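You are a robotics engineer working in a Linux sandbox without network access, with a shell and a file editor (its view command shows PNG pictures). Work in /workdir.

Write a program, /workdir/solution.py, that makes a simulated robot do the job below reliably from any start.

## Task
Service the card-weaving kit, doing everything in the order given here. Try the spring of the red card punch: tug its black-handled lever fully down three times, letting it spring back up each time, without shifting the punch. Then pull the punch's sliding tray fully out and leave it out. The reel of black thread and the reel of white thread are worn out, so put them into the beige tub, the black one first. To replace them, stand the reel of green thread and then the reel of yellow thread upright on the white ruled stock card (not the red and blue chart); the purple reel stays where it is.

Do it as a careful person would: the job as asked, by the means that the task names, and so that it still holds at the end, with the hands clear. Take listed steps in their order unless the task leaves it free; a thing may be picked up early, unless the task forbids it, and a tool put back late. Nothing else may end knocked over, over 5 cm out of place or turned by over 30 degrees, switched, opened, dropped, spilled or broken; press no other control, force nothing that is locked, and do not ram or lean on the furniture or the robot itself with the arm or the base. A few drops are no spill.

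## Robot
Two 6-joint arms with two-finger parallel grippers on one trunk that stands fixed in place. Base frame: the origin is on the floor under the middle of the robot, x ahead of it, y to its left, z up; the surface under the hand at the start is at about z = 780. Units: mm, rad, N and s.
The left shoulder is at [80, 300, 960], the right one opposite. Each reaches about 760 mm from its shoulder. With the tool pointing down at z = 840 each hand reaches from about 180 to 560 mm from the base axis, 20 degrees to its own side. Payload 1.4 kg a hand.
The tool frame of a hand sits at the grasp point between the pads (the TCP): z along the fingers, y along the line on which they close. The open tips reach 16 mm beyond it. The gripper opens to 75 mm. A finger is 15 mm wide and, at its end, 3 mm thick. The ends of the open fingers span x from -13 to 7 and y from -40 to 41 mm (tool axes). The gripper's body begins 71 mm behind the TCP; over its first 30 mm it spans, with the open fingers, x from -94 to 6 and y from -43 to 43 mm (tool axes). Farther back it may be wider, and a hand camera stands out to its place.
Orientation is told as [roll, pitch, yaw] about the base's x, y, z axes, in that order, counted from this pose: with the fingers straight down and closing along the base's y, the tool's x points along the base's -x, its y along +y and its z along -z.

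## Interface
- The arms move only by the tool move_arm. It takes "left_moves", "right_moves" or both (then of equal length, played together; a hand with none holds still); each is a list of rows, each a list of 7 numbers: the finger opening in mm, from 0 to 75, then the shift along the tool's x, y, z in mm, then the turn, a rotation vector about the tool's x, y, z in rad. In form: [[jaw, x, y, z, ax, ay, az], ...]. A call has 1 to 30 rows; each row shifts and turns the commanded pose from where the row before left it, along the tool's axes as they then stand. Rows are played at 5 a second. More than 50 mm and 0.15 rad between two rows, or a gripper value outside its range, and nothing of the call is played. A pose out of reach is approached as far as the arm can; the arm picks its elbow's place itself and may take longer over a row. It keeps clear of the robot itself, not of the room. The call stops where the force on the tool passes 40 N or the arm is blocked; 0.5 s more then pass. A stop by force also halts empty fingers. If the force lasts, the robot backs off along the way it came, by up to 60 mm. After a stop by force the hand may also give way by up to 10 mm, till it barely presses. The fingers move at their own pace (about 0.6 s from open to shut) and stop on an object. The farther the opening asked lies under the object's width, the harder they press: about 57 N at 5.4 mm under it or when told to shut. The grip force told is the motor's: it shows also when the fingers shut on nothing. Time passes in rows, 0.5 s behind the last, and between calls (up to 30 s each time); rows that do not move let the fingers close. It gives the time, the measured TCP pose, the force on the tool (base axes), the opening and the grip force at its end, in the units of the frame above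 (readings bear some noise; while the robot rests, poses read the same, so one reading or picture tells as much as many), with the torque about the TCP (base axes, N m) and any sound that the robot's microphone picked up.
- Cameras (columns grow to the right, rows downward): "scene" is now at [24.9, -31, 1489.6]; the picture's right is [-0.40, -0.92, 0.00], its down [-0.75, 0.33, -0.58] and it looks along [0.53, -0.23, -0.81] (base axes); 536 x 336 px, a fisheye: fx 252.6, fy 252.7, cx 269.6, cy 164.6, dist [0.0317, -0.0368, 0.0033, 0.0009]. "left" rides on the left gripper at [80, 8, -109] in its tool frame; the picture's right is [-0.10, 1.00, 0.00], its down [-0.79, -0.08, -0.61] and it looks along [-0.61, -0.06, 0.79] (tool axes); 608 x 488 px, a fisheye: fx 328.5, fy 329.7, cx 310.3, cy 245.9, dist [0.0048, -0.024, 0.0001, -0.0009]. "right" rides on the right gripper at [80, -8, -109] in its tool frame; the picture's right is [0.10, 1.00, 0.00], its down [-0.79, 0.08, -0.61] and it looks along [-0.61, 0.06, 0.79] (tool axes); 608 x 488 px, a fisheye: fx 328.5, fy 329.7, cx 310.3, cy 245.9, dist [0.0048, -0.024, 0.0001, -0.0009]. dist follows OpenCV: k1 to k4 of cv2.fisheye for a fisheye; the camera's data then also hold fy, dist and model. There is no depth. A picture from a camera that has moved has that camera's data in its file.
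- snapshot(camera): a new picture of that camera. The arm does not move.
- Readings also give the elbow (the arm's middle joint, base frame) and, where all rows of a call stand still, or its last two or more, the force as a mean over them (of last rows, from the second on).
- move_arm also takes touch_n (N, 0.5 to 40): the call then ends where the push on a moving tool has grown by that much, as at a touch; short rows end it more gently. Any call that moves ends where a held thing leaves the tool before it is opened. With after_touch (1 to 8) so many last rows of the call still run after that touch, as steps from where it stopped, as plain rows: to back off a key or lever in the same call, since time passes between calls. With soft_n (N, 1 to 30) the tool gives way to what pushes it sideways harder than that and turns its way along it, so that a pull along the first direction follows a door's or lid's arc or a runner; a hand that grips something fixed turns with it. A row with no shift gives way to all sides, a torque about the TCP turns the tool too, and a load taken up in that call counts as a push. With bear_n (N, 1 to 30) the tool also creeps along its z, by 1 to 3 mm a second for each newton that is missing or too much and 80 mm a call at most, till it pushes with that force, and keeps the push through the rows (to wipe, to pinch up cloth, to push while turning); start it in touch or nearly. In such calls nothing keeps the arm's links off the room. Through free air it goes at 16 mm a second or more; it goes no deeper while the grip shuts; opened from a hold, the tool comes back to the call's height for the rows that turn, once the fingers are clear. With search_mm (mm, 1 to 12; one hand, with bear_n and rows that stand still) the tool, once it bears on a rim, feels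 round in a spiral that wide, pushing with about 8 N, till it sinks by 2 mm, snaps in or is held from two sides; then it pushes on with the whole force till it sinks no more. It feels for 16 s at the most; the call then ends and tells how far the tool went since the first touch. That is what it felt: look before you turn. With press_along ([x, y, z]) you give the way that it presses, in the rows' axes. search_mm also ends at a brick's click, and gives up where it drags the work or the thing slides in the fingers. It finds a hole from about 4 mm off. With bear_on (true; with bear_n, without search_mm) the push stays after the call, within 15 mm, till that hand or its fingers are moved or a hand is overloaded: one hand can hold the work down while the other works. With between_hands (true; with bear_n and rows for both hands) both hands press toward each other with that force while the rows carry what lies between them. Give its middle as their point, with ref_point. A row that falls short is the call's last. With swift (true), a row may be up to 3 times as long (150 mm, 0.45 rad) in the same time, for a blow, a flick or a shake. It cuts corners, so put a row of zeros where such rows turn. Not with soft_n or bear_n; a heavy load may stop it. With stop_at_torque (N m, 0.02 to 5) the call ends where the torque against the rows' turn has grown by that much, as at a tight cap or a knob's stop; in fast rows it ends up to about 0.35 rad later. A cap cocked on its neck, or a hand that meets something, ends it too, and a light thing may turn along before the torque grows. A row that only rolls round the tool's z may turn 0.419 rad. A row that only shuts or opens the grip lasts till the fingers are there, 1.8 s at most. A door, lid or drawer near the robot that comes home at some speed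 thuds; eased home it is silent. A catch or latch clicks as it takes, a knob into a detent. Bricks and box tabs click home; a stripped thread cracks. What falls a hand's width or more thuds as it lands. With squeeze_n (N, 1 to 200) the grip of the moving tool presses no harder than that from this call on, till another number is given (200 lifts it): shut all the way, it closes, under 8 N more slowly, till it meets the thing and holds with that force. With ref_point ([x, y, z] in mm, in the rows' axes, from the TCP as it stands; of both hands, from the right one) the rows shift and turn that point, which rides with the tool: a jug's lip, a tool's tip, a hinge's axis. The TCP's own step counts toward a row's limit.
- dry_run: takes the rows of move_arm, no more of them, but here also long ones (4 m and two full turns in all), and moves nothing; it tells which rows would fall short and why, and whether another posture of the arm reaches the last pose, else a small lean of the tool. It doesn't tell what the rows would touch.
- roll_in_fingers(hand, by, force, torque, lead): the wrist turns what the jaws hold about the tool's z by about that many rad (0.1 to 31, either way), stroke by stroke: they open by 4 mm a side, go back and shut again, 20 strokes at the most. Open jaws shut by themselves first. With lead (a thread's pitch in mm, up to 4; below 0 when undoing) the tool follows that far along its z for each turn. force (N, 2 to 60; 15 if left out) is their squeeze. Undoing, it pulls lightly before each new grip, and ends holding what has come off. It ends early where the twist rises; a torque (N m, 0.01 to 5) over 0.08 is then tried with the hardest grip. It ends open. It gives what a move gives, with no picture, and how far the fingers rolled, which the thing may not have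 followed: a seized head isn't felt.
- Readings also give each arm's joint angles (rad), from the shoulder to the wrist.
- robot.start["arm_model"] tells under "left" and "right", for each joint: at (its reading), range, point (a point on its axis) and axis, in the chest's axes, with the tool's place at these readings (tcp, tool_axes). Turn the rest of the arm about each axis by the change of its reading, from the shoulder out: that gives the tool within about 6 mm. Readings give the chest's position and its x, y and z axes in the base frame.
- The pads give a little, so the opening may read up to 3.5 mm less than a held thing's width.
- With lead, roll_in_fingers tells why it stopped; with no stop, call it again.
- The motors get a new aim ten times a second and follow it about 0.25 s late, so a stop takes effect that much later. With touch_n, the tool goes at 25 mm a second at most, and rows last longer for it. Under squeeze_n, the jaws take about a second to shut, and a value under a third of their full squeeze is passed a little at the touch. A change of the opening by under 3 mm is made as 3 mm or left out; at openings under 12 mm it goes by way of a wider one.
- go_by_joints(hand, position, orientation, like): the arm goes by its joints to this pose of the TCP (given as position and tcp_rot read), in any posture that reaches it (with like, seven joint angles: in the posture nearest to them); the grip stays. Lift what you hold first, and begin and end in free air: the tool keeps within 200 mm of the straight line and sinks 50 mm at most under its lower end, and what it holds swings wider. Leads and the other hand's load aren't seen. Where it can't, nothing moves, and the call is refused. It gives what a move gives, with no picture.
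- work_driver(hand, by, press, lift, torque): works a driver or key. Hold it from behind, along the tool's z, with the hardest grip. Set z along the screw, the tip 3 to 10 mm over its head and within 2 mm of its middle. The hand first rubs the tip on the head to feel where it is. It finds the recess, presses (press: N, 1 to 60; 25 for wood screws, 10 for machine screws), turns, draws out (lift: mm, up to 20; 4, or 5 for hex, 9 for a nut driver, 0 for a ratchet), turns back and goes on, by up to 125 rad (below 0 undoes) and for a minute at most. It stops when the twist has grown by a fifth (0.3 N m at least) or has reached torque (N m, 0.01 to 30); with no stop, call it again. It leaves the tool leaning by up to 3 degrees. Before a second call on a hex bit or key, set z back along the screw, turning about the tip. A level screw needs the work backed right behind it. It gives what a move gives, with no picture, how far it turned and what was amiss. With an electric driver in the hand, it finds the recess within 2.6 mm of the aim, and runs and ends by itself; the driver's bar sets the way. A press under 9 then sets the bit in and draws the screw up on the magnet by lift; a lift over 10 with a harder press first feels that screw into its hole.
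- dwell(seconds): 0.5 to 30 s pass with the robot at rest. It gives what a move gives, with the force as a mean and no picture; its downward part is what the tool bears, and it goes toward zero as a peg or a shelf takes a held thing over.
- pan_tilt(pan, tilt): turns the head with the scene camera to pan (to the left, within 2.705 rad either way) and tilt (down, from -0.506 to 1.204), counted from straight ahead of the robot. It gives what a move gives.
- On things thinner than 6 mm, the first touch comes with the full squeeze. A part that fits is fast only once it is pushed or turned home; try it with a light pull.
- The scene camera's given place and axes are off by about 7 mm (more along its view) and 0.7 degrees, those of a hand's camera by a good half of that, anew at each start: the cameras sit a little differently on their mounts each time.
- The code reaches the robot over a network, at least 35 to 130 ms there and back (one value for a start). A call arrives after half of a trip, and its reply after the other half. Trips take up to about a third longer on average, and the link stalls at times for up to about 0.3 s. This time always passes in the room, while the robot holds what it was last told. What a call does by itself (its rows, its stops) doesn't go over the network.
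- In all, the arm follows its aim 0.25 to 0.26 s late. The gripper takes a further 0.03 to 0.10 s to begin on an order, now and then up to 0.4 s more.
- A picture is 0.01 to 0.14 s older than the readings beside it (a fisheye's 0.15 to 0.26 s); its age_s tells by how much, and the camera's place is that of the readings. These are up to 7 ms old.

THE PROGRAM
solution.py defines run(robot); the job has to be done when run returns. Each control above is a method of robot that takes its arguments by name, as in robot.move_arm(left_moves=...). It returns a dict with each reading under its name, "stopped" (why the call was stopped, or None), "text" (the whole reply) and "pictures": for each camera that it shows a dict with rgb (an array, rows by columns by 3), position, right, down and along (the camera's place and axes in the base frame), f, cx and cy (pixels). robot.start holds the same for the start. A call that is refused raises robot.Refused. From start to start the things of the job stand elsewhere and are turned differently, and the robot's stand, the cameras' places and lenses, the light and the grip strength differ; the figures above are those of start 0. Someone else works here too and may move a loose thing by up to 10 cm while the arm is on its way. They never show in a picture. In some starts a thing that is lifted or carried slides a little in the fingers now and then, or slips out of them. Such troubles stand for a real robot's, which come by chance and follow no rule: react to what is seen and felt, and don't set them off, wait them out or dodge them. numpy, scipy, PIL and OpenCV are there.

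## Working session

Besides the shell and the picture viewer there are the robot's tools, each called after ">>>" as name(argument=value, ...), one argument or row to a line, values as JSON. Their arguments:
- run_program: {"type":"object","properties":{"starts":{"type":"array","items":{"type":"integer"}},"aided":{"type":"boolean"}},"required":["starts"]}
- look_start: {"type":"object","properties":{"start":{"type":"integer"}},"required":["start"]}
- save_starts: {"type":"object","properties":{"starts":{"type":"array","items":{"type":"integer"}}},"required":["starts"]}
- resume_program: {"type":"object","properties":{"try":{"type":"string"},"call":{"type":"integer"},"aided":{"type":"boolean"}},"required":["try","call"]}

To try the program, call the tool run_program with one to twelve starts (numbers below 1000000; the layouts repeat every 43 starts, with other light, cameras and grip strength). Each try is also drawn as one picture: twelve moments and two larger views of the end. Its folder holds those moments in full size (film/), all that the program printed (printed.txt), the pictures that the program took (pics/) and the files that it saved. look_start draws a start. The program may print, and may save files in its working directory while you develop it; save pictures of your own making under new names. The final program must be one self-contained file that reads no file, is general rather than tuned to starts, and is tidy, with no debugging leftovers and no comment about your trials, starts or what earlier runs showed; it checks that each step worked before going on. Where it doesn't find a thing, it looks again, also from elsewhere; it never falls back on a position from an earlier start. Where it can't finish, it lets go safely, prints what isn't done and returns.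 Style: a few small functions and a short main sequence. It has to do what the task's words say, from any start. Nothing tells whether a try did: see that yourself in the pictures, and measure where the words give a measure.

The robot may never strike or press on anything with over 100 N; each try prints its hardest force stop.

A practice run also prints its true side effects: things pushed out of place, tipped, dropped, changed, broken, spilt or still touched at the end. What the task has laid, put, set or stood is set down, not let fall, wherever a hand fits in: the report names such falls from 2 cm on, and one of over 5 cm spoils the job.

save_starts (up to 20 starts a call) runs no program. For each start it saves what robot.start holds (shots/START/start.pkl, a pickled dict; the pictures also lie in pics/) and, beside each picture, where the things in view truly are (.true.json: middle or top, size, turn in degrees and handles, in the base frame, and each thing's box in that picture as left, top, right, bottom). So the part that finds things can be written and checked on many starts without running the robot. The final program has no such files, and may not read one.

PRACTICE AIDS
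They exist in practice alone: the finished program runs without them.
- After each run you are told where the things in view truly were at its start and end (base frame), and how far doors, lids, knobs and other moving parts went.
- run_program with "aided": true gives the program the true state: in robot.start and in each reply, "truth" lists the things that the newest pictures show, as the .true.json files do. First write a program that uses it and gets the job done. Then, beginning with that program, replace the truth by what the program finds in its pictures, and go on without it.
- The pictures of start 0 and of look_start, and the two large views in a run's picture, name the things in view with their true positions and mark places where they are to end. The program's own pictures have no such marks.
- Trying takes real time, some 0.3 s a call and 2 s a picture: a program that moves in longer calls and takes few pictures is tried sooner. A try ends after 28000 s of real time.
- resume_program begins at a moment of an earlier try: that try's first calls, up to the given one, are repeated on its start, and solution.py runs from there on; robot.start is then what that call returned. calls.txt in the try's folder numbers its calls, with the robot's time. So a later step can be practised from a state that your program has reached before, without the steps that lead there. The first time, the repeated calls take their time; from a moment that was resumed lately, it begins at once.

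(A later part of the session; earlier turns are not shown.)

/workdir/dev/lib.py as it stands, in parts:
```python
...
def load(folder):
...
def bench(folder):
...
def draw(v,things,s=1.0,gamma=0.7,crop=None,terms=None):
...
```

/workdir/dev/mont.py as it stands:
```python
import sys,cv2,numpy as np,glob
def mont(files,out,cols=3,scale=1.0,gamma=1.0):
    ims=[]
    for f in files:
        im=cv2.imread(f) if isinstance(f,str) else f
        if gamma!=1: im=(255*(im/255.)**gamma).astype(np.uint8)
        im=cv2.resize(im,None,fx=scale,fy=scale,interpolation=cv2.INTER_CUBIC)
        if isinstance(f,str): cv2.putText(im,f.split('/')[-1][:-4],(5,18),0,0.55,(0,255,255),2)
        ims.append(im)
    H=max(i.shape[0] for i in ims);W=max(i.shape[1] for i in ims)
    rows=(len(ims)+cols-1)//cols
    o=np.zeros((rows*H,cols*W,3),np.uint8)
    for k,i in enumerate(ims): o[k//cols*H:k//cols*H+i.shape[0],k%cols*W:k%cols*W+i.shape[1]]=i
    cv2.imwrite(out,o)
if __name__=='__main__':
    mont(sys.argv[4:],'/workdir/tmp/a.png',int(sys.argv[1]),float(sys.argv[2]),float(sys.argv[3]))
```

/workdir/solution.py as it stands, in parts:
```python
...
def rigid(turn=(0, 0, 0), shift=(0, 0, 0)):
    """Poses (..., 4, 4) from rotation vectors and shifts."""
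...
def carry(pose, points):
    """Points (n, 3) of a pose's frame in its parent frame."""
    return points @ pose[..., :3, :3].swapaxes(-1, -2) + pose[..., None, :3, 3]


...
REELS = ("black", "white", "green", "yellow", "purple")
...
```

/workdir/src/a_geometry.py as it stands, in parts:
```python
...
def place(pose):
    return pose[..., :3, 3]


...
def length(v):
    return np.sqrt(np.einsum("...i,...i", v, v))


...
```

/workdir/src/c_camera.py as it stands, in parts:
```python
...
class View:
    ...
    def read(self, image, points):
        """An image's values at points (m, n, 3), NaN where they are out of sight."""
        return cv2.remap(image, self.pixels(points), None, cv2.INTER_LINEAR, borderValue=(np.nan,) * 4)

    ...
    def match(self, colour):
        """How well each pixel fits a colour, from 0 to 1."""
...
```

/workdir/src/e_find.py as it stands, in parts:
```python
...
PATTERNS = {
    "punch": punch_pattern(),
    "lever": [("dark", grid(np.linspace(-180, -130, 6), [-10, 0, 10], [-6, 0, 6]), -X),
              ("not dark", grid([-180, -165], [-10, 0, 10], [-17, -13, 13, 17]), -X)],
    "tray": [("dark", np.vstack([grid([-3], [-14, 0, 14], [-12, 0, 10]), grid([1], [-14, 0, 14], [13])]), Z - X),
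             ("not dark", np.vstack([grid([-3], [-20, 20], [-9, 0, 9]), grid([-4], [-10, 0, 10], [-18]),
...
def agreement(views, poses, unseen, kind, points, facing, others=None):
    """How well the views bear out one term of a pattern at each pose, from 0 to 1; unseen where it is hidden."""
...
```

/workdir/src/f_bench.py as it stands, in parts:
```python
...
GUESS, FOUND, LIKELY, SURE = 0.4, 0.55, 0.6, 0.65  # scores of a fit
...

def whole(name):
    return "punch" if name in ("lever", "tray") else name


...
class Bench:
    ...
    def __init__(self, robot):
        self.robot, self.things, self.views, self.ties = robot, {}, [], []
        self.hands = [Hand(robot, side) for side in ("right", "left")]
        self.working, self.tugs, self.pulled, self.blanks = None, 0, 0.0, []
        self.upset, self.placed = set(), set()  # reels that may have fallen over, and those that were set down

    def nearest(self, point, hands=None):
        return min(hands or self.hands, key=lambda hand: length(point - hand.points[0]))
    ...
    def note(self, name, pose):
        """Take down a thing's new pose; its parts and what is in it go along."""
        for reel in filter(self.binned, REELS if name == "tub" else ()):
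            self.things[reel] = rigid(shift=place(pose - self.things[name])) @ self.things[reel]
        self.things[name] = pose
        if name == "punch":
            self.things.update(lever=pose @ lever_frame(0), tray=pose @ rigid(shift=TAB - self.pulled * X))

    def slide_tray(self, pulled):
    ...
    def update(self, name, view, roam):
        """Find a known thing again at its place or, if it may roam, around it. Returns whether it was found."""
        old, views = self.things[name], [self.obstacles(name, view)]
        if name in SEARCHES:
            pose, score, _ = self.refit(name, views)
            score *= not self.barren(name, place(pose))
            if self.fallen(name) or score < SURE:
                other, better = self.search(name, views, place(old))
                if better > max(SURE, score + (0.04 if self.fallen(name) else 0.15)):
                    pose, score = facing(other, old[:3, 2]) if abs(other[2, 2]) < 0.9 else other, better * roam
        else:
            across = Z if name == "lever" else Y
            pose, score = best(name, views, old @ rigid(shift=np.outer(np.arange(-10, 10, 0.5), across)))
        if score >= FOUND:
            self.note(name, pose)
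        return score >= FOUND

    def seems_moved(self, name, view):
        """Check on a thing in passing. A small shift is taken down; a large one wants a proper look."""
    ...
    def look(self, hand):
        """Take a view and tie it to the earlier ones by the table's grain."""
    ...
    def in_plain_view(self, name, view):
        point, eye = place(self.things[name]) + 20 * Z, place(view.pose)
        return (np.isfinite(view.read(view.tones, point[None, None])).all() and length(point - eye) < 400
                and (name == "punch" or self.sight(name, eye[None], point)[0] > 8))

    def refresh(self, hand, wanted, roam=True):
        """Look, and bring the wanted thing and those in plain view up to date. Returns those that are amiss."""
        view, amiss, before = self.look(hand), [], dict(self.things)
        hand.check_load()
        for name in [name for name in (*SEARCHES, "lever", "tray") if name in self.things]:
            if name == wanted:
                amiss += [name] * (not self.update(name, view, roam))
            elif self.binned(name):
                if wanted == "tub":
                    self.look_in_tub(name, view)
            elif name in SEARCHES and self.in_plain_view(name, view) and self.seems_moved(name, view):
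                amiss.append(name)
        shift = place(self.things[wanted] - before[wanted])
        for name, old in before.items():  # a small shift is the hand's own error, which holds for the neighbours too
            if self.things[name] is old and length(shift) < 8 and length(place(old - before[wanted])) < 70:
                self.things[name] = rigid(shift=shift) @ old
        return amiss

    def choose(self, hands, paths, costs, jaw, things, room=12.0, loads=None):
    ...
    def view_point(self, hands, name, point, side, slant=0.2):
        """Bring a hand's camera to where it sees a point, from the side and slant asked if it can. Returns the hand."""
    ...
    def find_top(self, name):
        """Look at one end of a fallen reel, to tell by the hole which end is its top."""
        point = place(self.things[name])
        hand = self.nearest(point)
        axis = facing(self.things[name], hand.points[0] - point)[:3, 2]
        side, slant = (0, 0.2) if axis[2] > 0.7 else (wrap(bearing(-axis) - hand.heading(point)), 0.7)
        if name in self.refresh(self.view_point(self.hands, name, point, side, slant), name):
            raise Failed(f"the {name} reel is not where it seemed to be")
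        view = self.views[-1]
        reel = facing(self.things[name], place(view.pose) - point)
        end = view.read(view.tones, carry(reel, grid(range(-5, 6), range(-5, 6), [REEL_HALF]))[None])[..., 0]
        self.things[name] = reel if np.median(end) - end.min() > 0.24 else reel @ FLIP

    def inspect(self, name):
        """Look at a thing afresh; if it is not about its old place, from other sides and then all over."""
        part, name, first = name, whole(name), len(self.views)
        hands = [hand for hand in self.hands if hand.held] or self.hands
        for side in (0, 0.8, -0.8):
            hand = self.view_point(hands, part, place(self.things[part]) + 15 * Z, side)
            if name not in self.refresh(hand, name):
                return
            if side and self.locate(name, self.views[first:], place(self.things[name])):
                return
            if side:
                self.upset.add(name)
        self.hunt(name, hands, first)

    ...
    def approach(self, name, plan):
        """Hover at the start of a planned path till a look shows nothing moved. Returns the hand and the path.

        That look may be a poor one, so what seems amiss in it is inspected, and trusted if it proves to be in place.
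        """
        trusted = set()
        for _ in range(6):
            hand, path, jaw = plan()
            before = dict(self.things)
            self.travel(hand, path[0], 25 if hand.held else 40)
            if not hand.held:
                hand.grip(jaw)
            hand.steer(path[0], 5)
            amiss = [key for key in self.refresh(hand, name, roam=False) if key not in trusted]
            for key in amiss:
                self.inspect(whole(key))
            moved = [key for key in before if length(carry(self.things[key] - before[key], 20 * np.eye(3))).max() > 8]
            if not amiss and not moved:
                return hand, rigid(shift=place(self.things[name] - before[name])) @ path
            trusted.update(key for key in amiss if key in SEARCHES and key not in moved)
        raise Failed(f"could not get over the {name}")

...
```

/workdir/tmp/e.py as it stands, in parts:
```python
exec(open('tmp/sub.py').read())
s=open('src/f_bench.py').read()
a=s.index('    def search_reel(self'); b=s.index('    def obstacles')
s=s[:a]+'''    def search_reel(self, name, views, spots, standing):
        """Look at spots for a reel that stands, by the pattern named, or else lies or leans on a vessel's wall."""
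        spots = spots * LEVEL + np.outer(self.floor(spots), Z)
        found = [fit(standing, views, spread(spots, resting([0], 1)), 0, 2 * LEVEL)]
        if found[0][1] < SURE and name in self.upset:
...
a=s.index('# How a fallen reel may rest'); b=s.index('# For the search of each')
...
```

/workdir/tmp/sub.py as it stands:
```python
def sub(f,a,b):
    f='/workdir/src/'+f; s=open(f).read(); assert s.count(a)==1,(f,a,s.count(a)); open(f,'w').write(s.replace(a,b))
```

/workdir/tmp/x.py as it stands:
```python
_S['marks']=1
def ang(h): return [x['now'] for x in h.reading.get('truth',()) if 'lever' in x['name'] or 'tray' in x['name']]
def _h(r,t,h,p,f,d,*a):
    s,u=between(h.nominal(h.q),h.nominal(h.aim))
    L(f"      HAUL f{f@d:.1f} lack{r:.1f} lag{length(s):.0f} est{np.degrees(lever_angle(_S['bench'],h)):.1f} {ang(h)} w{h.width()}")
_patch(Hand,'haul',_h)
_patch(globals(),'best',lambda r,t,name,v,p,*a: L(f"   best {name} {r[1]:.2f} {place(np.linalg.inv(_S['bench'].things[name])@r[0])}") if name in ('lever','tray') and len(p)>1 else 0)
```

>>> run_program(
  starts=[92,93,94,95,97],
)

```text
start 92: the program ran to its end; ended at 814 s after 451 calls; force stops 0; side effects: none; picture: runs/060_start92/film.png
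truly, at the start (base frame, mm): card punch lever middle [717.0, 160.0, 932.0], turned to -0.0 degrees (shut 0.0, open 36.0); card punch tray middle [709.0, 160.0, 801.0], slid to 0.0 (shut 0.0, open 120.0); thread spool middle [640.0, -54.0, 805.0], turned -90.0 degrees; waste tub middle [529.0, -247.0, 828.0], turned 8.0 degrees; thread spool middle [640.0, -86.0, 805.0], turned -90.0 degrees; thread spool middle [466.0, 96.0, 801.0], turned -169.0 degrees; pasteboard stock card middle [485.0, -30.0, 780.0], turned -34.0 degrees; thread spool middle [497.0, -143.0, 801.0], turned 133.0 degrees; thread spool middle [530.0, -370.0, 801.0], turned -90.0 degrees; sponge middle [650.0, 400.0, 796.0]; ink pad middle [520.0, 550.0, 788.0], turned -90.0 degrees; bead dish middle [640.0, -70.0, 796.0], turned -90.0 degrees; card punch middle [680.0, 160.0, 827.0], turned -90.0 degrees; rubber stamp middle [680.0, 570.0, 819.0], turned -90.0 degrees; card punch ram middle [779.0, 160.0, 839.0], slid to -0.0 (shut 0.0, open 10.0); threading chart middle [783.0, -180.0, 780.0], its own corners [[727.0, -90.0, 780.0], [721.0, -265.0, 780.0], [839.0, -270.0, 780.0], [845.0, -94.0, 780.0]], 100% lying open
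truly, at the end (base frame, mm): card punch lever middle [717.0, 160.0, 932.0], turned to -0.0 degrees (shut 0.0, open 36.0); card punch tray middle [589.0, 160.0, 801.0], slid to 120.0 (shut 0.0, open 120.0); thread spool middle [553.0, -246.0, 805.0], turned 110.0 degrees; waste tub middle [529.0, -247.0, 828.0], turned 8.0 degrees; thread spool middle [463.0, -18.0, 802.0], turned -179.0 degrees; pasteboard stock card middle [485.0, -30.0, 780.0], turned -35.0 degrees; thread spool middle [505.0, -54.0, 802.0], turned 93.0 degrees; thread spool middle [530.0, -370.0, 801.0], turned -90.0 degrees; ink pad middle [520.0, 550.0, 788.0], turned -90.0 degrees; sponge middle [650.0, 400.0, 796.0]
truly, parts that move: card punch lever turns from 0 (shut) to 36 (open) degrees: -0 at the start, -0 to 29.4 on the way, -0 at the end; card punch tray slides from 0 (shut) to 120 (open) mm: 0 at the start, 0 to 120 on the way, 120 at the end; card punch ram slides from 0 (shut) to 10 (open) mm: -0 at the start, -0 to 8 on the way, -0 at the end; bead box lid turns from 0 (shut) to 170 (open) degrees: -0 at the start, -0 to -0 on the way, -0 at the end
could not get over the tub
could not get over the tub
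calls 451 pictures 70 cpu 115 MB 540

start 93: the program ran to its end; ended at 679 s after 373 calls; force stops 0; side effects: none; picture: runs/060_start93/film.png
truly, at the start (base frame, mm): card punch lever middle [667.0, 110.0, 932.0], turned to -0.0 degrees (shut 0.0, open 36.0); card punch tray middle [659.0, 110.0, 801.0], slid to 0.0 (shut 0.0, open 120.0); thread spool middle [590.0, -104.0, 805.0], turned -90.0 degrees; waste tub middle [614.0, -379.0, 828.0], turned 73.0 degrees; thread spool middle [590.0, -136.0, 805.0], turned -90.0 degrees; thread spool middle [583.0, -9.0, 801.0], turned 60.0 degrees; pasteboard stock card middle [443.0, -124.0, 780.0], turned 42.0 degrees; thread spool middle [390.0, -274.0, 801.0], turned 94.0 degrees; thread spool middle [480.0, -420.0, 801.0], turned -90.0 degrees; sponge middle [600.0, 350.0, 796.0]; ink pad middle [470.0, 500.0, 788.0], turned -90.0 degrees; bead dish middle [590.0, -120.0, 796.0], turned -90.0 degrees; rubber stamp middle [630.0, 520.0, 819.0], turned -90.0 degrees; card punch middle [630.0, 110.0, 827.0], turned -90.0 degrees; threading chart middle [733.0, -230.0, 780.0], its own corners [[677.0, -140.0, 780.0], [671.0, -315.0, 780.0], [789.0, -320.0, 780.0], [795.0, -144.0, 780.0]], 100% lying open; green card blank middle [740.0, 425.0, 780.0], turned -95.0 degrees
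truly, at the end (base frame, mm): card punch lever middle [667.0, 110.0, 932.0], turned to -0.0 degrees (shut 0.0, open 36.0); card punch tray middle [539.0, 110.0, 801.0], slid to 120.0 (shut 0.0, open 120.0); waste tub middle [614.0, -379.0, 828.0], turned 73.0 degrees; thread spool middle [635.0, -405.0, 805.0], turned 169.0 degrees; thread spool middle [427.0, -140.0, 802.0], turned 50.0 degrees; pasteboard stock card middle [443.0, -124.0, 780.0], turned 42.0 degrees; thread spool middle [468.0, -102.0, 802.0], turned 124.0 degrees; thread spool middle [480.0, -420.0, 801.0], turned -90.0 degrees; ink pad middle [470.0, 500.0, 788.0], turned -90.0 degrees; sponge middle [600.0, 350.0, 796.0]; rubber stamp middle [630.0, 520.0, 819.0], turned -90.0 degrees; blue card blank middle [560.0, 110.0, 800.0], turned -90.0 degrees
truly, parts that move: card punch lever turns from 0 (shut) to 36 (open) degrees: -0 at the start, -0 to 29.4 on the way, -0 at the end; card punch tray slides from 0 (shut) to 120 (open) mm: 0 at the start, 0 to 120 on the way, 120 at the end; card punch ram slides from 0 (shut) to 10 (open) mm: -0 at the start, -0 to 8 on the way, -0 at the end; bead box lid turns from 0 (shut) to 170 (open) degrees: -0 at the start, -0 to -0 on the way, -0 at the end
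calls 373 pictures 54 cpu 74 MB 499

start 94: the program ran to its end; ended at 674 s after 382 calls; force stops 0; side effects: none; picture: runs/060_start94/film.png
truly, at the start (base frame, mm): card punch lever middle [667.0, 110.0, 932.0], turned to -0.0 degrees (shut 0.0, open 36.0); card punch tray middle [659.0, 110.0, 801.0], slid to 0.0 (shut 0.0, open 120.0); thread spool middle [590.0, -104.0, 805.0], turned -90.0 degrees; waste tub middle [531.0, -308.0, 828.0], turned -98.0 degrees; thread spool middle [590.0, -136.0, 805.0], turned -90.0 degrees; thread spool middle [495.0, 5.0, 801.0], turned -61.0 degrees; pasteboard stock card middle [450.0, -110.0, 780.0], turned -90.0 degrees; thread spool middle [445.0, -197.0, 801.0], turned 178.0 degrees; thread spool middle [480.0, -420.0, 801.0], turned -90.0 degrees; sponge middle [600.0, 350.0, 796.0]; ink pad middle [470.0, 500.0, 788.0], turned -90.0 degrees; bead dish middle [590.0, -120.0, 796.0], turned -90.0 degrees; rubber stamp middle [630.0, 520.0, 819.0], turned -90.0 degrees; card punch middle [630.0, 110.0, 827.0], turned -90.0 degrees; threading chart middle [733.0, -230.0, 780.0], its own corners [[677.0, -140.0, 780.0], [671.0, -315.0, 780.0], [789.0, -320.0, 780.0], [795.0, -144.0, 780.0]], 100% lying open; green card blank middle [740.0, 425.0, 780.0], turned -95.0 degrees
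truly, at the end (base frame, mm): card punch lever middle [667.0, 110.0, 932.0], turned to -0.0 degrees (shut 0.0, open 36.0); card punch tray middle [539.0, 110.0, 801.0], slid to 120.0 (shut 0.0, open 120.0); thread spool middle [556.0, -317.0, 805.0], turned 166.0 degrees; waste tub middle [531.0, -308.0, 828.0], turned -98.0 degrees; thread spool middle [456.0, -85.0, 802.0], turned -73.0 degrees; pasteboard stock card middle [450.0, -110.0, 780.0], turned -90.0 degrees; thread spool middle [450.0, -138.0, 802.0], turned -166.0 degrees; thread spool middle [480.0, -420.0, 801.0], turned -90.0 degrees; ink pad middle [470.0, 500.0, 788.0], turned -90.0 degrees; sponge middle [600.0, 350.0, 796.0]; rubber stamp middle [630.0, 520.0, 819.0], turned -90.0 degrees; blue card blank middle [560.0, 110.0, 800.0], turned -90.0 degrees
truly, parts that move: card punch lever turns from 0 (shut) to 36 (open) degrees: -0 at the start, -0 to 29.4 on the way, -0 at the end; card punch tray slides from 0 (shut) to 120 (open) mm: 0 at the start, 0 to 120 on the way, 120 at the end; card punch ram slides from 0 (shut) to 10 (open) mm: -0 at the start, -0 to 8 on the way, -0 at the end; bead box lid turns from 0 (shut) to 170 (open) degrees: -0 at the start, -0 to -0 on the way, -0 at the end
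calls 382 pictures 56 cpu 76 MB 466

start 95: the program ran to its end; ended at 657 s after 384 calls; force stops 0; side effects: none; picture: runs/060_start95/film.png
truly, at the start (base frame, mm): card punch lever middle [667.0, 60.0, 932.0], turned to -0.0 degrees (shut 0.0, open 36.0); card punch tray middle [659.0, 60.0, 801.0], slid to 0.0 (shut 0.0, open 120.0); thread spool middle [590.0, -154.0, 805.0], turned -90.0 degrees; waste tub middle [605.0, -381.0, 828.0], turned -19.0 degrees; thread spool middle [590.0, -186.0, 805.0], turned -90.0 degrees; thread spool middle [431.0, 98.0, 801.0], turned -32.0 degrees; pasteboard stock card middle [408.0, -107.0, 780.0], turned 95.0 degrees; thread spool middle [392.0, -280.0, 801.0], turned -52.0 degrees; ink pad middle [470.0, 450.0, 788.0], turned -90.0 degrees; thread spool middle [480.0, -470.0, 801.0], turned -90.0 degrees; sponge middle [600.0, 300.0, 796.0]; bead dish middle [590.0, -170.0, 796.0], turned -90.0 degrees; rubber stamp middle [630.0, 470.0, 819.0], turned -90.0 degrees; threading chart middle [733.0, -280.0, 780.0], its own corners [[677.0, -190.0, 780.0], [671.0, -365.0, 780.0], [789.0, -370.0, 780.0], [795.0, -194.0, 780.0]], 100% lying open; green card blank middle [740.0, 375.0, 780.0], turned -95.0 degrees; card punch middle [630.0, 60.0, 827.0], turned -90.0 degrees
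truly, at the end (base frame, mm): card punch lever middle [667.0, 60.0, 932.0], turned to -0.0 degrees (shut 0.0, open 36.0); card punch tray middle [539.0, 60.0, 801.0], slid to 120.0 (shut 0.0, open 120.0); thread spool middle [628.0, -401.0, 805.0], turned 153.0 degrees; waste tub middle [605.0, -381.0, 828.0], turned -19.0 degrees; thread spool middle [404.0, -79.0, 802.0], turned -52.0 degrees; pasteboard stock card middle [408.0, -107.0, 780.0], turned 95.0 degrees; thread spool middle [410.0, -136.0, 802.0], turned -32.0 degrees; thread spool middle [480.0, -470.0, 801.0], turned -90.0 degrees; ink pad middle [470.0, 450.0, 788.0], turned -90.0 degrees; sponge middle [600.0, 300.0, 796.0]; rubber stamp middle [630.0, 470.0, 819.0], turned -90.0 degrees; bead dish middle [589.0, -172.0, 796.0], turned -91.0 degrees
truly, parts that move: card punch lever turns from 0 (shut) to 36 (open) degrees: -0 at the start, -0 to 29.4 on the way, -0 at the end; card punch tray slides from 0 (shut) to 120 (open) mm: 0 at the start, 0 to 120 on the way, 120 at the end; card punch ram slides from 0 (shut) to 10 (open) mm: -0 at the start, -0 to 8 on the way, -0 at the end; bead box lid turns from 0 (shut) to 170 (open) degrees: -0 at the start, -0 to -0 on the way, -0 at the end
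calls 384 pictures 54 cpu 74 MB 539

start 97: the program ran to its end; ended at 694 s after 395 calls; force stops 0; side effects: none; picture: runs/060_start97/film.png
truly, at the start (base frame, mm): card punch lever middle [717.0, 110.0, 932.0], turned to -0.0 degrees (shut 0.0, open 36.0); card punch tray middle [709.0, 110.0, 801.0], slid to 0.0 (shut 0.0, open 120.0); thread spool middle [640.0, -104.0, 805.0], turned -90.0 degrees; waste tub middle [658.0, -346.0, 828.0], turned -81.0 degrees; thread spool middle [640.0, -136.0, 805.0], turned -90.0 degrees; thread spool middle [489.0, 4.0, 801.0], turned 58.0 degrees; pasteboard stock card middle [499.0, -119.0, 780.0], turned -73.0 degrees; thread spool middle [502.0, -295.0, 801.0], turned 131.0 degrees; thread spool middle [530.0, -420.0, 801.0], turned -90.0 degrees; ink pad middle [520.0, 500.0, 788.0], turned -90.0 degrees; sponge middle [650.0, 350.0, 796.0]; bead dish middle [640.0, -120.0, 796.0], turned -90.0 degrees; rubber stamp middle [680.0, 520.0, 819.0], turned -90.0 degrees; card punch middle [680.0, 110.0, 827.0], turned -90.0 degrees; threading chart middle [783.0, -230.0, 780.0], its own corners [[727.0, -140.0, 780.0], [721.0, -315.0, 780.0], [839.0, -320.0, 780.0], [845.0, -144.0, 780.0]], 100% lying open; green card blank middle [790.0, 425.0, 780.0], turned -95.0 degrees
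truly, at the end (base frame, mm): card punch lever middle [717.0, 110.0, 932.0], turned to -0.0 degrees (shut 0.0, open 36.0); card punch tray middle [589.0, 110.0, 801.0], slid to 120.0 (shut 0.0, open 120.0); thread spool middle [680.0, -366.0, 805.0], turned -176.0 degrees; waste tub middle [658.0, -346.0, 828.0], turned -81.0 degrees; thread spool middle [511.0, -145.0, 802.0], turned 38.0 degrees; pasteboard stock card middle [499.0, -119.0, 780.0], turned -73.0 degrees; thread spool middle [492.0, -90.0, 802.0], turned 161.0 degrees; thread spool middle [530.0, -420.0, 801.0], turned -90.0 degrees; ink pad middle [520.0, 500.0, 788.0], turned -90.0 degrees; sponge middle [650.0, 350.0, 796.0]
truly, parts that move: card punch lever turns from 0 (shut) to 36 (open) degrees: -0 at the start, -0 to 29.4 on the way, -0 at the end; card punch tray slides from 0 (shut) to 120 (open) mm: 0 at the start, 0 to 120 on the way, 120 at the end; card punch ram slides from 0 (shut) to 10 (open) mm: -0 at the start, -0 to 8 on the way, -0 at the end; bead box lid turns from 0 (shut) to 170 (open) degrees: -0 at the start, -0 to -0 on the way, -0 at the end
calls 395 pictures 56 cpu 83 MB 520
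```

```bash
cd /workdir; grep -n "put" runs/060_start92/log.txt | head -5; awk '/plan_put/{f=1} f' runs/060_start92/log.txt | grep -v "^#.*steer\|ties" | head -70 | cut -c1-170
```

```text
321:   plan_put ['tub'] right [ 532.1 -253.1  945. ] y-44 t41 l0 .. [ 539.6 -257.4  887.5] y-44 t38 l0 .. [ 547.  -261.6  830. ] y-43 t35 l0 1.3s
322:#208 385s move_reel>put>approach>travel r n30 [ 541.7 -238.6  956.9] y-37 t39 l0 F[4.7 1.1 1.7] w26.6 g16.5
323:#209 386s move_reel>put>approach>travel r n3 [ 534.1 -250.5  945. ] y-44 t41 l-0 F[3.9 2.1 2. ] w26.6 g16.4
324:#210 388s move_reel>put>approach>steer r n5 [ 532.2 -252.7  942.4] y-44 t40 l-0 F[ 0.2  1.  -0.6] w26.6 g16.2
325:#212 picture 31 right move_reel>put>approach>refresh>look>view
   plan_put ['tub'] right [ 532.1 -253.1  945. ] y-44 t41 l0 .. [ 539.6 -257.4  887.5] y-44 t38 l0 .. [ 547.  -261.6  830. ] y-43 t35 l0 1.3s
#208 385s move_reel>put>approach>travel r n30 [ 541.7 -238.6  956.9] y-37 t39 l0 F[4.7 1.1 1.7] w26.6 g16.5
#209 386s move_reel>put>approach>travel r n3 [ 534.1 -250.5  945. ] y-44 t41 l-0 F[3.9 2.1 2. ] w26.6 g16.4
#212 picture 31 right move_reel>put>approach>refresh>look>view
   fit tub v1 n1 [ 528.4 -246.7  780. ] yaw0 up1.00 s0.80 moved [-0.8  0.7  0. ] 0.1s
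   fit known white v1 n1 [640.1 -87.3 805.5] yaw0 up1.00 s0.79 moved [-0.9 -2.3  0. ] 0.0s
#220 404s move_reel>put>set_down>let_go>grip r n5 [ 546.3 -261.8  829.9] y-43 t35 l0 F[-0.6 -0.1  1.5] w36.4 g0.2
#227 418s move_reel>put>set_down>grip r n5 [ 531.6 -251.2  945.7] y-44 t41 l0 F[ 0.2 -0.6 -1.5] w75.0 g0.2
#228 421s move_reel>arrived>inspect>view_point>travel r n11 [ 488.2 -255.1  947.8] y4 t11 l-0 F[-1.   0.2  0.1] w75.0 g0.0
#230 picture 32 right move_reel>arrived>inspect>refresh>look>view
   fit card v1 n1 [486.  -29.4 780. ] yaw145 up1.00 s0.88 moved [-0.6  1.1  0. ] 0.0s
   fit tub v1 n1 [ 529.5 -246.9  780. ] yaw0 up1.00 s0.80 moved [ 1.1 -0.1  0. ] 0.1s
   fit known black v1 n517 [ 552.9 -246.5  805.5] yaw0 up1.00 s0.80 moved [ 2.7 18.5 -9.8] 0.1s
   fit known yellow v1 n1 [ 497.6 -143.   801.5] yaw0 up1.00 s0.83 moved [-0.   0.6  0. ] 0.0s
   fit known purple v1 n1 [ 529.7 -371.2  801.5] yaw0 up1.00 s0.83 moved [0.6 0.1 0. ] 0.1s
   fit known black v1 n517 [ 552.9 -246.5  805.5] yaw0 up1.00 s0.80 moved [0. 0. 0.] 0.0s
== state 230
#231 425s move_reel>arrived>inspect>view_point>travel r n3 [ 488.4 -253.   947.8] y4 t11 l-0 F[-5.7 -0.8 -1.9] w75.0 g0.0
#233 picture 33 right move_reel>arrived>inspect>refresh>look>view
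   fit card v1 n1 [486.4 -29.7 780. ] yaw145 up1.00 s0.88 moved [-0.2  0.8  0. ] 0.0s
   fit tub v1 n1 [ 529.8 -246.5  780. ] yaw0 up1.00 s0.80 moved [0.3 0.3 0. ] 0.1s
   fit known black v1 n517 [ 553.1 -246.6  805.5] yaw0 up1.00 s0.80 moved [-0.1 -0.4  0. ] 0.1s
   fit known yellow v1 n1 [ 497.9 -143.1  801.5] yaw0 up1.00 s0.83 moved [0.3 0.5 0. ] 0.1s
   fit known purple v1 n1 [ 530.  -371.   801.5] yaw0 up1.00 s0.83 moved [0.8 0.2 0. ] 0.1s
#234 429s move_reel>arrived>inspect>view_point>travel r n6 [ 555.6 -121.7  949.2] y0 t30 l0 F[-7.3 -3.2 -3.2] w75.0 g0.1
#236 picture 34 right move_reel>arrived>inspect>refresh>look>view
   fit card v1 n1 [486.5 -30.  780. ] yaw145 up1.00 s0.91 moved [-0.1  0.4  0. ] 0.0s
   fit known white v1 n1 [638.3 -87.5 805.5] yaw0 up1.00 s0.79 moved [-1.8 -0.2  0. ] 0.0s
   fit known green v1 n1 [466.9  95.9 801.5] yaw0 up1.00 s0.79 moved [-1.1 -0.   0. ] 0.0s
   plan_pick ['white', 'tub'] right [609.9 -97.  876.7] y10 t30 l-24 .. [631.5 -88.2 824.7] y10 t30 l-24 .. [631.5 -88.2 824.7] y10 t30 l-24 2.6s
#237 436s move_reel>pick>approach>travel r n7 [612.9 -99.  884.2] y9 t31 l-23 F[-0.3 -0.7  1.3] w75.0 g0.0
#238 438s move_reel>pick>approach>grip r n5 [613.1 -99.9 883.2] y10 t31 l-24 F[-3.1 -2.   0.4] w46.0 g0.0
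#241 picture 35 right move_reel>pick>approach>refresh>look>view
   fit known punch v1 n1 [682.  149.2 780. ] yaw3 up1.00 s0.71 moved [-0.5  8.9  0. ] 0.0s
   fit known white v1 n1 [638.7 -86.2 805.5] yaw0 up1.00 s0.75 moved [0.4 1.3 0. ] 0.0s
   plan_pick ['white', 'tub'] right [627.  -87.4 876.7] y19 t30 l-24 .. [632.1 -88.1 824.7] y20 t30 l-24 .. [632.1 -88.1 824.7] y20 t30 l-24 2.5s
#242 446s move_reel>pick>approach>travel r n5 [629.6 -87.8 887.4] y19 t31 l-24 F[-13.7  -6.2   0.5] w46.0 g0.0
#243 448s move_reel>pick>approach>grip r n5 [628.2 -85.3 882.8] y19 t31 l-24 F[-6.1 -2.7 -0.8] w46.0 g0.0
#246 picture 36 right move_reel>pick>approach>refresh>look>view
   fit known punch v1 n1 [682.5 149.6 780. ] yaw3 up1.00 s0.72 moved [0.5 0.4 0. ] 0.0s
   fit known white v1 n1 [638.9 -86.7 805.5] yaw0 up1.00 s0.70 moved [ 0.3 -0.5  0. ] 0.0s
#253 465s move_reel>pick>grip r n5 [634.1 -86.9 827.8] y20 t30 l-24 F[2.6 0.9 0.5] w26.2 g16.3
#258 picture 37 right move_reel>pick>look>view
   plan_put ['tub'] right [ 507.9 -262.6  950.4] y17 t16 l-16 .. [ 515.6 -264.2  892.9] y17 t13 l-16 .. [ 523.3 -265.8  835.4] y17 t10 l-16 0.9s
#259 477s move_reel>put>approach>travel r n14 [ 508.2 -263.1  954.5] y17 t16 l-16 F[-4.   0.1 -1.2] w26.2 g16.2
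#262 picture 38 right move_reel>put>approach>refresh>look>view
   fit card v1 n1 [486.6 -30.8 780. ] yaw145 up1.00 s0.86 moved [-0.  -0.3  0. ] 0.0s
   fit tub v1 n1 [ 531.1 -248.5  780. ] yaw0 up1.00 s0.80 moved [ 1.3 -2.   0. ] 0.1s
   fit known black v1 n517 [ 552.2 -247.7  805.5] yaw0 up1.00 s0.53 moved [-2.2  1.   0. ] 0.1s
   fit fallen black v1 n6721 [ 554.9 -247.1  805.5] yaw168 up-1.00 s0.71 moved [0.5 1.5 0. ] 0.1s
   fit fallen black v1 n24816 [ 547.4 -249.9  810.4] yaw44 up0.98 s0.64 moved [-7.  -1.3  4.9] 0.1s
   fit known black v1 n24816 [ 513.6 -285.2  808. ] yaw-133 up0.96 s0.39 moved [-40.9 -36.6   2.5] 0.1s
   fit known yellow v1 n1 [ 497.1 -144.5  801.5] yaw0 up1.00 s0.80 moved [-0.5 -0.9  0. ] 0.0s
   fit known purple v1 n1 [ 529.4 -371.9  801.5] yaw0 up1.00 s0.84 moved [ 0.3 -0.6  0. ] 0.0s
   plan_put ['tub'] right [ 509.1 -264.5  950.4] y17 t16 l-16 .. [ 516.8 -266.2  892.9] y17 t13 l-16 .. [ 524.5 -267.8  835.4] y17 t10 l-16 0.9s
#263 484s move_reel>put>approach>travel r n3 [ 507.2 -264.1  950.7] y17 t16 l-16 F[1.4 1.4 0.8] w26.2 g16.4
#266 picture 39 right move_reel>put>approach>refresh>look>view
   fit card v1 n1 [486.8 -30.7 780. ] yaw145 up1.00 s0.86 moved [ 0.2 -0.2  0. ] 0.0s
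   fit tub v1 n1 [ 531.6 -248.7  780. ] yaw0 up1.00 s0.78 moved [ 0.5 -0.2  0. ] 0.1s
   fit known black v1 n517 [ 553.1 -247.6  805.5] yaw0 up1.00 s0.76 moved [-2.4 -0.3  0. ] 0.1s
   fit known yellow v1 n1 [ 497.9 -143.8  801.5] yaw0 up1.00 s0.83 moved [ 0.3 -0.2  0. ] 0.0s
   fit known purple v1 n1 [ 530.3 -372.1  801.5] yaw0 up1.00 s0.85 moved [ 1.2 -0.8  0. ] 0.0s
   plan_put ['tub'] right [ 509.7 -264.7  950.4] y17 t16 l-16 .. [ 517.4 -266.3  892.9] y17 t13 l-16 .. [ 525.1 -267.9  835.4] y17 t10 l-16 0.9s
#267 490s move_reel>put>approach>travel r n3 [ 508.6 -264.9  952.8] y17 t16 l-16 F[-1.7  0.4  0.7] w26.2 g16.6
#270 picture 40 right move_reel>put>approach>refresh>look>view
   fit card v1 n1 [485.4 -30.6 780. ] yaw144 up1.00 s0.86 moved [-1.2 -0.2  0. ] 0.0s
   fit tub v1 n1 [ 528.8 -246.5  780. ] yaw0 up1.00 s0.81 moved [-2.8  2.2  0. ] 0.1s
   fit known black v1 n517 [ 552.2 -247.2  805.5] yaw0 up1.00 s0.54 moved [ 1.9 -1.7  0. ] 0.1s
   fit fallen black v1 n6721 [ 554.2 -246.3  805.5] yaw-173 up-1.00 s0.73 moved [ 3.8 -0.9  0. ] 0.1s
   fit fallen black v1 n24816 [ 550.1 -247.5  804.9] yaw43 up0.97 s0.64 moved [-0.3 -2.1 -0.6] 0.1s
```

```bash
cd /workdir; grep -n "fit.*punch" runs/060_start92/log.txt | cut -c1-140; for s in 93 94 95 97; do grep "fit.*punch" runs/060_start$s/log.txt | awk '{printf "%s ", $0; print ""}' | sed 's/.*n1 //; s/up1.00//; s/moved.*//' | tr -s ' ' | tr '\n' ';' | cut -c1-900; echo; done
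```

```text
7:   fit punch v2 n270320 [686.3 159.7 780. ] yaw-0 up1.00 s0.86 0.7s
57:   fit punch v16 n11560 [684.7 157.4 780. ] yaw-0 up1.00 s0.91 moved [-1.6 -2.3  0. ] 1.4s
73:   fit known punch v1 n1 [681.6 157.6 780. ] yaw-0 up1.00 s0.90 moved [-3.1  0.2  0. ] 0.1s
118:   fit known punch v1 n1 [682.3 157.7 780. ] yaw-0 up1.00 s0.91 moved [0.7 0.1 0. ] 0.1s
163:   fit known punch v1 n1 [682.8 157.8 780. ] yaw-0 up1.00 s0.91 moved [1.2 0.2 0. ] 0.1s
208:   fit known punch v1 n1 [682.1 157.9 780. ] yaw-0 up1.00 s0.90 moved [0.5 0.3 0. ] 0.1s
216:   fit known punch v1 n1 [683.8 157.8 780. ] yaw-0 up1.00 s0.90 moved [2.2 0.2 0. ] 0.1s
226:   fit known punch v1 n1 [683.8 157.9 780. ] yaw-0 up1.00 s0.93 moved [-0.   0.1  0. ] 0.1s
264:   fit known punch v1 n1 [684.4 157.7 780. ] yaw-0 up1.00 s0.88 moved [ 0.6 -2.1  0. ] 0.1s
290:   fit known punch v1 n1 [682.5 140.3 780. ] yaw5 up1.00 s0.70 moved [ -1.9 -17.4   0. ] 0.0s
302:   fit known punch v1 n1 [682.5 140.2 780. ] yaw5 up1.00 s0.71 moved [-0.  -0.1  0. ] 0.0s
374:   fit known punch v1 n1 [682.  149.2 780. ] yaw3 up1.00 s0.71 moved [-0.5  8.9  0. ] 0.0s
382:   fit known punch v1 n1 [682.5 149.6 780. ] yaw3 up1.00 s0.72 moved [0.5 0.4 0. ] 0.0s
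637:   fit known punch v1 n1 [683.4 157.5 780. ] yaw-0 up1.00 s0.87 moved [1.4 8.3 0. ] 0.0s
649:   fit known punch v1 n1 [682.9 159.1 780. ] yaw-1 up1.00 s0.87 moved [-0.4  1.6  0. ] 0.0s
 fit punch v2 n270240 [638.3 110.8 780. ] yaw1 s0.83 0.7s ; fit punch v16 n11560 [630.9 111.8 780. ] yaw-0 s0.90 ;[629.5 111.3 780. ] yaw0 s0.88 ;[629.4 110.9 780. ] yaw0 s0.89 ;[628.8 110.1 780. ] yaw0 s0.89 ;[629.9 110.1 780. ] yaw0 s0.89 ;[630.8 110.3 780. ] yaw0 s0.90 ;[630.8 110.3 780. ] yaw0 s0.92 ;[630.3 110.6 780. ] yaw0 s0.87 ;[627.6 105.6 780. ] yaw3 s0.66 ;[627.4 104.8 780. ] yaw3 s0.66 ;[627.6 105.6 780. ] yaw3 s0.71 ;[630.5 114.1 780. ] yaw-0 s0.80 ;[630.4 115.3 780. ] yaw0 s0.83 ;

 fit punch v2 n270360 [640.8 117.4 780. ] yaw0 s0.84 0.7s ; fit punch v16 n11560 [634.6 110.9 780. ] yaw-1 s0.91 ;[633.1 109.1 780. ] yaw-0 s0.89 ;[632.6 109.2 780. ] yaw-0 s0.89 ;[632.3 109.4 780. ] yaw-1 s0.88 ;[633. 109. 780.] yaw-0 s0.89 ;[633.7 108.4 780. ] yaw-0 s0.88 ;[633.7 109. 780. ] yaw-0 s0.92 ;[633.7 108.4 780. ] yaw-0 s0.86 ;[633.3 110. 780. ] yaw0 s0.87 ;[633.9 109.2 780. ] yaw-1 s0.88 ;[633.2 109. 780. ] yaw-0 s0.86 ;[633.5 108.7 780. ] yaw-0 s0.90 ;

 fit punch v2 n270280 [640.3 67.9 780. ] yaw-0 s0.82 0.7s ; fit punch v16 n11560 [639.9 59.2 780. ] yaw-1 s0.89 ;[637.6 57.5 780. ] yaw-1 s0.89 ;[637.9 58.2 780. ] yaw-1 s0.90 ;[638. 59. 780.] yaw-1 s0.90 ;[637.7 57.8 780. ] yaw-1 s0.90 ;[639.3 58.2 780. ] yaw-1 s0.89 ;[639.3 58.2 780. ] yaw-1 s0.91 ;[639.1 58.2 780. ] yaw-1 s0.86 ;[641. 50.9 780. ] yaw1 s0.66 ;[638.7 57.3 780. ] yaw-1 s0.89 ;

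 fit punch v2 n270200 [693.1 110.5 780. ] yaw-1 s0.83 0.7s ; fit punch v16 n11560 [684.1 111.9 780. ] yaw-0 s0.92 ;[681.3 110.6 780. ] yaw0 s0.88 ;[681.3 109.4 780. ] yaw0 s0.89 ;[681.3 110.5 780. ] yaw0 s0.89 ;[681.8 109.4 780. ] yaw0 s0.89 ;[683. 109.7 780. ] yaw0 s0.88 ;[683.1 109.7 780. ] yaw-0 s0.91 ;[682.4 109.7 780. ] yaw-0 s0.86 ;[680.7 94.5 780. ] yaw5 s0.72 ;[678.9 98.1 780. ] yaw5 s0.71 ;
```

```bash
cd /workdir; sed -n 286,303p runs/060_start92/log.txt | cut -c1-150; cat > tmp/t1.py <<'E'
exec(open('/workdir/dev/lib.py').read())
b=bench('/workdir/runs/060_start92'); ims=[]
for n in (194,198):
    v=min(b.views,key=lambda v:abs(v.log['n']-n)); v.pose=v.log['pose']
    P=b.views[24].log['things']['punch']; print(place(P), v.log['n'])
    PATTERNS['punch']=PATTERNS['known punch']
    ims.append(draw(v,{'punch':P},1.1,0.65))
    print([round(agreement([v],P[None],0.5,*t)[0],2) for t in PATTERNS['known punch']])
mont(ims,'/workdir/tmp/a.png',2)
E
python3 tmp/t1.py
```

```text
#184 338s move_reel>pick>approach>grip r n5 [635.2 -60.5 874. ] y67 t55 l-16 F[-3.2 -1.  -0.6] w46.0 g0.1
#185 340s move_reel>pick>approach>steer r n5 [635.7 -64.2 873. ] y68 t55 l-16 F[-0.8  0.5 -0.2] w46.0 g0.1
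#187 picture 28 right move_reel>pick>approach>refresh>look>view
   view 25 ties 3 0.4s
   fit known punch v1 n1 [682.5 140.3 780. ] yaw5 up1.00 s0.70 moved [ -1.9 -17.4   0. ] 0.0s
   fit card v1 n1 [485.3 -29.6 780. ] yaw145 up1.00 s0.92 moved [-1.3  0.9  0. ] 0.0s
   fit known black v1 n1 [641.4 -55.5 805.5] yaw0 up1.00 s0.76 moved [-0.4  0.4  0. ] 0.1s
   fit known white v1 n1 [640.4 -87.9 805.5] yaw0 up1.00 s0.74 moved [-0.9 -0.2  0. ] 0.0s
   fit known green v1 n1 [466.2  95.8 801.5] yaw0 up1.00 s0.56 moved [-1.8 -0.1  0. ] 0.0s
   plan_pick ['black', 'tub'] right [635.2 -63.5 873.9] y68 t55 l-16 .. [640.4 -64.  821.9] y68 t55 l-16 .. [640.4 -64.  821.9] y68 t55 l-16 2.7s
#188 346s move_reel>pick>approach>travel r n3 [635.3 -62.3 869.8] y68 t55 l-16 F[-3.  -0.3 -0.7] w46.0 g0.0
#189 347s move_reel>pick>approach>grip r n5 [636.5 -64.9 871.2] y68 t55 l-16 F[ 3.3  0.6 -0.1] w46.0 g0.0
#190 349s move_reel>pick>approach>steer r n5 [634.1 -63.5 866.5] y68 t55 l-15 F[ 7.4  1.4 -1.2] w46.0 g0.0
#191 350s move_reel>pick>approach>steer r n5 [634.8 -62.1 873.5] y68 t55 l-16 F[ 0.6 -0.7 -1.4] w46.0 g0.0
#193 picture 29 right move_reel>pick>approach>refresh>look>view
   view 26 ties 3 0.4s
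   fit known punch v1 n1 [682.5 140.2 780. ] yaw5 up1.00 s0.71 moved [-0.  -0.1  0. ] 0.0s
   fit card v1 n1 [484.9 -29.  780. ] yaw145 up1.00 s0.92 moved [-1.7  1.4  0. ] 0.0s
[684.42 157.69 780.  ] 193
[np.float64(0.23), np.float64(0.36), np.float64(0.82)]
[684.42 157.69 780.  ] 193
[np.float64(0.23), np.float64(0.36), np.float64(0.82)]
```

View /workdir/tmp/a.png

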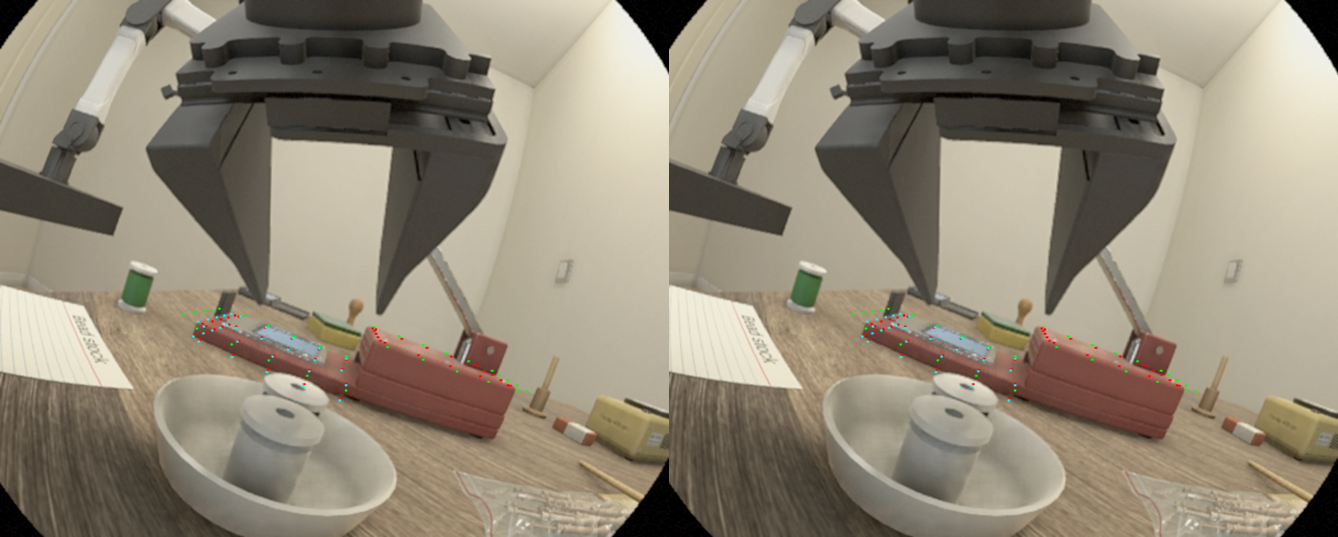

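```bash
cd /workdir; cat > tmp/t2.py <<'E'
exec(open('/workdir/dev/lib.py').read())
import re
rows=[]
for f in sorted(glob.glob('runs/06[0-9]_*')+glob.glob('runs/054_*')+glob.glob('runs/059_*')):
    d=pickle.load(open(f+'/bench.pkl','rb')); vi=None
    for l in open(f+'/log.txt'):
        m=re.match(r'\s+view (\d+)',l)
        if m: vi=int(m.group(1))
        m=re.match(r'\s+fit (?:known )?(\w+) v1 n1 \[(.*?)\].* s(\S+) moved \[(.*?)\]',l)
        if m:
            p=np.array(m.group(2).split(),float)+20*Z; e=place(d['views'][vi]['log']['pose']); mv=length(np.array(m.group(4).split(),float))
            rows.append((m.group(1),(e[2]-p[2])/length(e-p),length(e-p),float(m.group(3)),mv))
for n in ('punch','tub','dish','card','green','white'):
    r=np.array([x[1:] for x in rows if x[0]==n])
    for lo,hi in ((0,.3),(.3,.4),(.4,.5),(.5,.6),(.6,.8),(.8,1.1)):
        s=r[(r[:,0]>=lo)&(r[:,0]<hi)]
        if len(s): print(n,lo,len(s),'score min/med',s[:,2].min(),np.median(s[:,2]),'moved med/max',np.median(s[:,3]).round(1),s[:,3].max().round(1))
E
python3 tmp/t2.py
```

```text
punch 0 9 score min/med 0.64 0.7 moved med/max 8.3 17.5
punch 0.3 16 score min/med 0.66 0.81 moved med/max 0.7 8.9
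punch 0.4 11 score min/med 0.66 0.87 moved med/max 0.8 8.4
punch 0.5 4 score min/med 0.8 0.83 moved med/max 1.4 9.0
punch 0.6 26 score min/med 0.81 0.86 moved med/max 1.6 10.3
punch 0.8 45 score min/med 0.83 0.87 moved med/max 1.3 3.1
tub 0 5 score min/med 0.3 0.32 moved med/max 5.2 25.2
tub 0.3 4 score min/med 0.37 0.38 moved med/max 1.5 7.9
tub 0.4 10 score min/med 0.39 0.515 moved med/max 2.3 13.6
tub 0.5 11 score min/med 0.31 0.67 moved med/max 1.7 4.2
tub 0.6 88 score min/med 0.55 0.76 moved med/max 1.7 22.1
tub 0.8 40 score min/med 0.66 0.8 moved med/max 2.0 3.7
dish 0.3 7 score min/med 0.41 0.49 moved med/max 4.0 8.2
dish 0.4 13 score min/med 0.52 0.64 moved med/max 3.3 11.1
dish 0.5 22 score min/med 0.5 0.65 moved med/max 1.9 10.4
dish 0.6 58 score min/med 0.59 0.73 moved med/max 2.6 8.3
card 0 1 score min/med 0.88 0.88 moved med/max 1.3 1.3
card 0.3 4 score min/med 0.88 0.91 moved med/max 2.2 2.6
card 0.4 9 score min/med 0.83 0.9 moved med/max 1.3 3.0
card 0.5 22 score min/med 0.76 0.925 moved med/max 1.2 3.7
card 0.6 98 score min/med 0.64 0.87 moved med/max 0.9 3.9
card 0.8 93 score min/med 0.85 0.91 moved med/max 0.8 4.4
green 0 7 score min/med 0.33 0.56 moved med/max 1.3 1.9
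green 0.3 6 score min/med 0.66 0.805 moved med/max 1.4 4.2
green 0.4 14 score min/med 0.68 0.85 moved med/max 0.7 3.2
green 0.5 24 score min/med 0.61 0.785 moved med/max 0.8 3.4
green 0.6 93 score min/med 0.27 0.8 moved med/max 1.2 5.3
green 0.8 86 score min/med 0.31 0.77 moved med/max 1.2 4.5
white 0.3 3 score min/med 0.73 0.74 moved med/max 0.9 1.9
white 0.4 8 score min/med 0.67 0.715 moved med/max 1.4 8.0
white 0.5 27 score min/med 0.6 0.72 moved med/max 1.7 4.8
white 0.6 47 score min/med 0.57 0.77 moved med/max 1.3 4.5
white 0.8 1 score min/med 0.79 0.79 moved med/max 1.8 1.8
```

```bash
cd /workdir; python3 - <<'E'
exec(open('tmp/sub.py').read())
sub('f_bench.py','''        return (np.isfinite(view.read(view.tones, point[None, None])).all() and length(point - eye) < 400
''','''        return (np.isfinite(view.read(view.tones, point[None, None])).all()
                and length(point - eye) < min(400, (eye[2] - point[2]) / 0.45)
''')
sub('f_bench.py','''def whole(name):''','''def apart(name, old, new):
    """How far a thing has moved, whichever way round it is."""
    ends = np.outer([20, -20], Z if name in REELS else X)
    return length(carry(old, ends)[:, None] - carry(new, ends)).min(1).max()


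def whole(name):''')
sub('f_bench.py','''        self.upset, self.placed = set(), set()  # reels that may have fallen over, and those that were set down
''','''        self.upset, self.placed = set(), set()  # reels that may have fallen over, and those that were set down
        self.amiss = set()  # things that did not show at their places
''')
sub('f_bench.py','''        self.things[name] = pose
        if name == "punch":
''','''        self.things[name] = pose
        self.amiss.discard(name)
        if name == "punch":
''')
sub('f_bench.py','''        """Look, and bring the wanted thing and those in plain view up to date. Returns those that are amiss."""
        view, amiss, before = self.look(hand), [], dict(self.things)
''','''        """Look, and bring the wanted thing and those in plain view up to date. Returns whether it was found."""
        view, before = self.look(hand), dict(self.things)
''')
sub('f_bench.py','''                amiss += [name] * (not self.update(name, view, roam))
''','''                self.amiss.add(name)
                self.update(name, view, roam)
''')
sub('f_bench.py','''                amiss.append(name)
''','''                self.amiss.add(name)
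''')
sub('f_bench.py','''                self.things[name] = rigid(shift=shift) @ old
        return amiss
''','''                self.things[name] = rigid(shift=shift) @ old
        return wanted not in self.amiss
''')
sub('f_bench.py','''        """Find a known thing again at its place or, if it may roam, around it. Returns whether it was found."""
''','''        """Find a known thing again at its place or, if it may roam, around it."""
''')
sub('f_bench.py','''        if score >= FOUND:
            self.note(name, pose)
        return score >= FOUND

    def seems_moved''','''        if score >= FOUND:
            self.note(name, pose)

    def seems_moved''')
sub('f_bench.py','''        if name in self.refresh(self.view_point(self.hands, name, point, side, slant), name):''','''        if not self.refresh(self.view_point(self.hands, name, point, side, slant), name):''')
sub('f_bench.py','''            if name not in self.refresh(hand, name):''','''            if self.refresh(hand, name):''')
sub('f_bench.py','''        for _ in range(6):
            hand, path, jaw = plan()''','''        for turn in range(6):
            hand, path, jaw = plan()''')
sub('f_bench.py','''            amiss = [key for key in self.refresh(hand, name, roam=False) if key not in trusted]
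            for key in amiss:
                self.inspect(whole(key))
            moved = [key for key in before if length(carry(self.things[key] - before[key], 20 * np.eye(3))).max() > 8]
            if not amiss and not moved:
''','''            self.refresh(hand, name, roam=False)
            watched = before.keys() if turn < 3 else {name}
            amiss, self.amiss = (self.amiss & watched) - trusted, set()
            for key in sorted(amiss):
                self.inspect(whole(key))
            moved = [key for key in watched if apart(key, before[key], self.things[key]) > 8]
            if not amiss and not moved:
''')
E
sed -i "s/_patch(Bench, 'update'.*/_patch(Bench, 'update', lambda r, t, b, name, *a, **k: L(f\"   AMISS {name}\") if name in b.amiss else 0)\n_patch(Bench, 'seems_moved', lambda r, t, b, name, *a, **k: L(f\"   AMISS in passing {name}\") if r else 0)/" dev/spy.py; dev/build.sh tmp/x.py; grep -n AMISS solution.py
```

```text
1540:_patch(Bench, 'update', lambda r, t, b, name, *a, **k: L(f"   AMISS {name}") if name in b.amiss else 0)
1541:_patch(Bench, 'seems_moved', lambda r, t, b, name, *a, **k: L(f"   AMISS in passing {name}") if r else 0)
```

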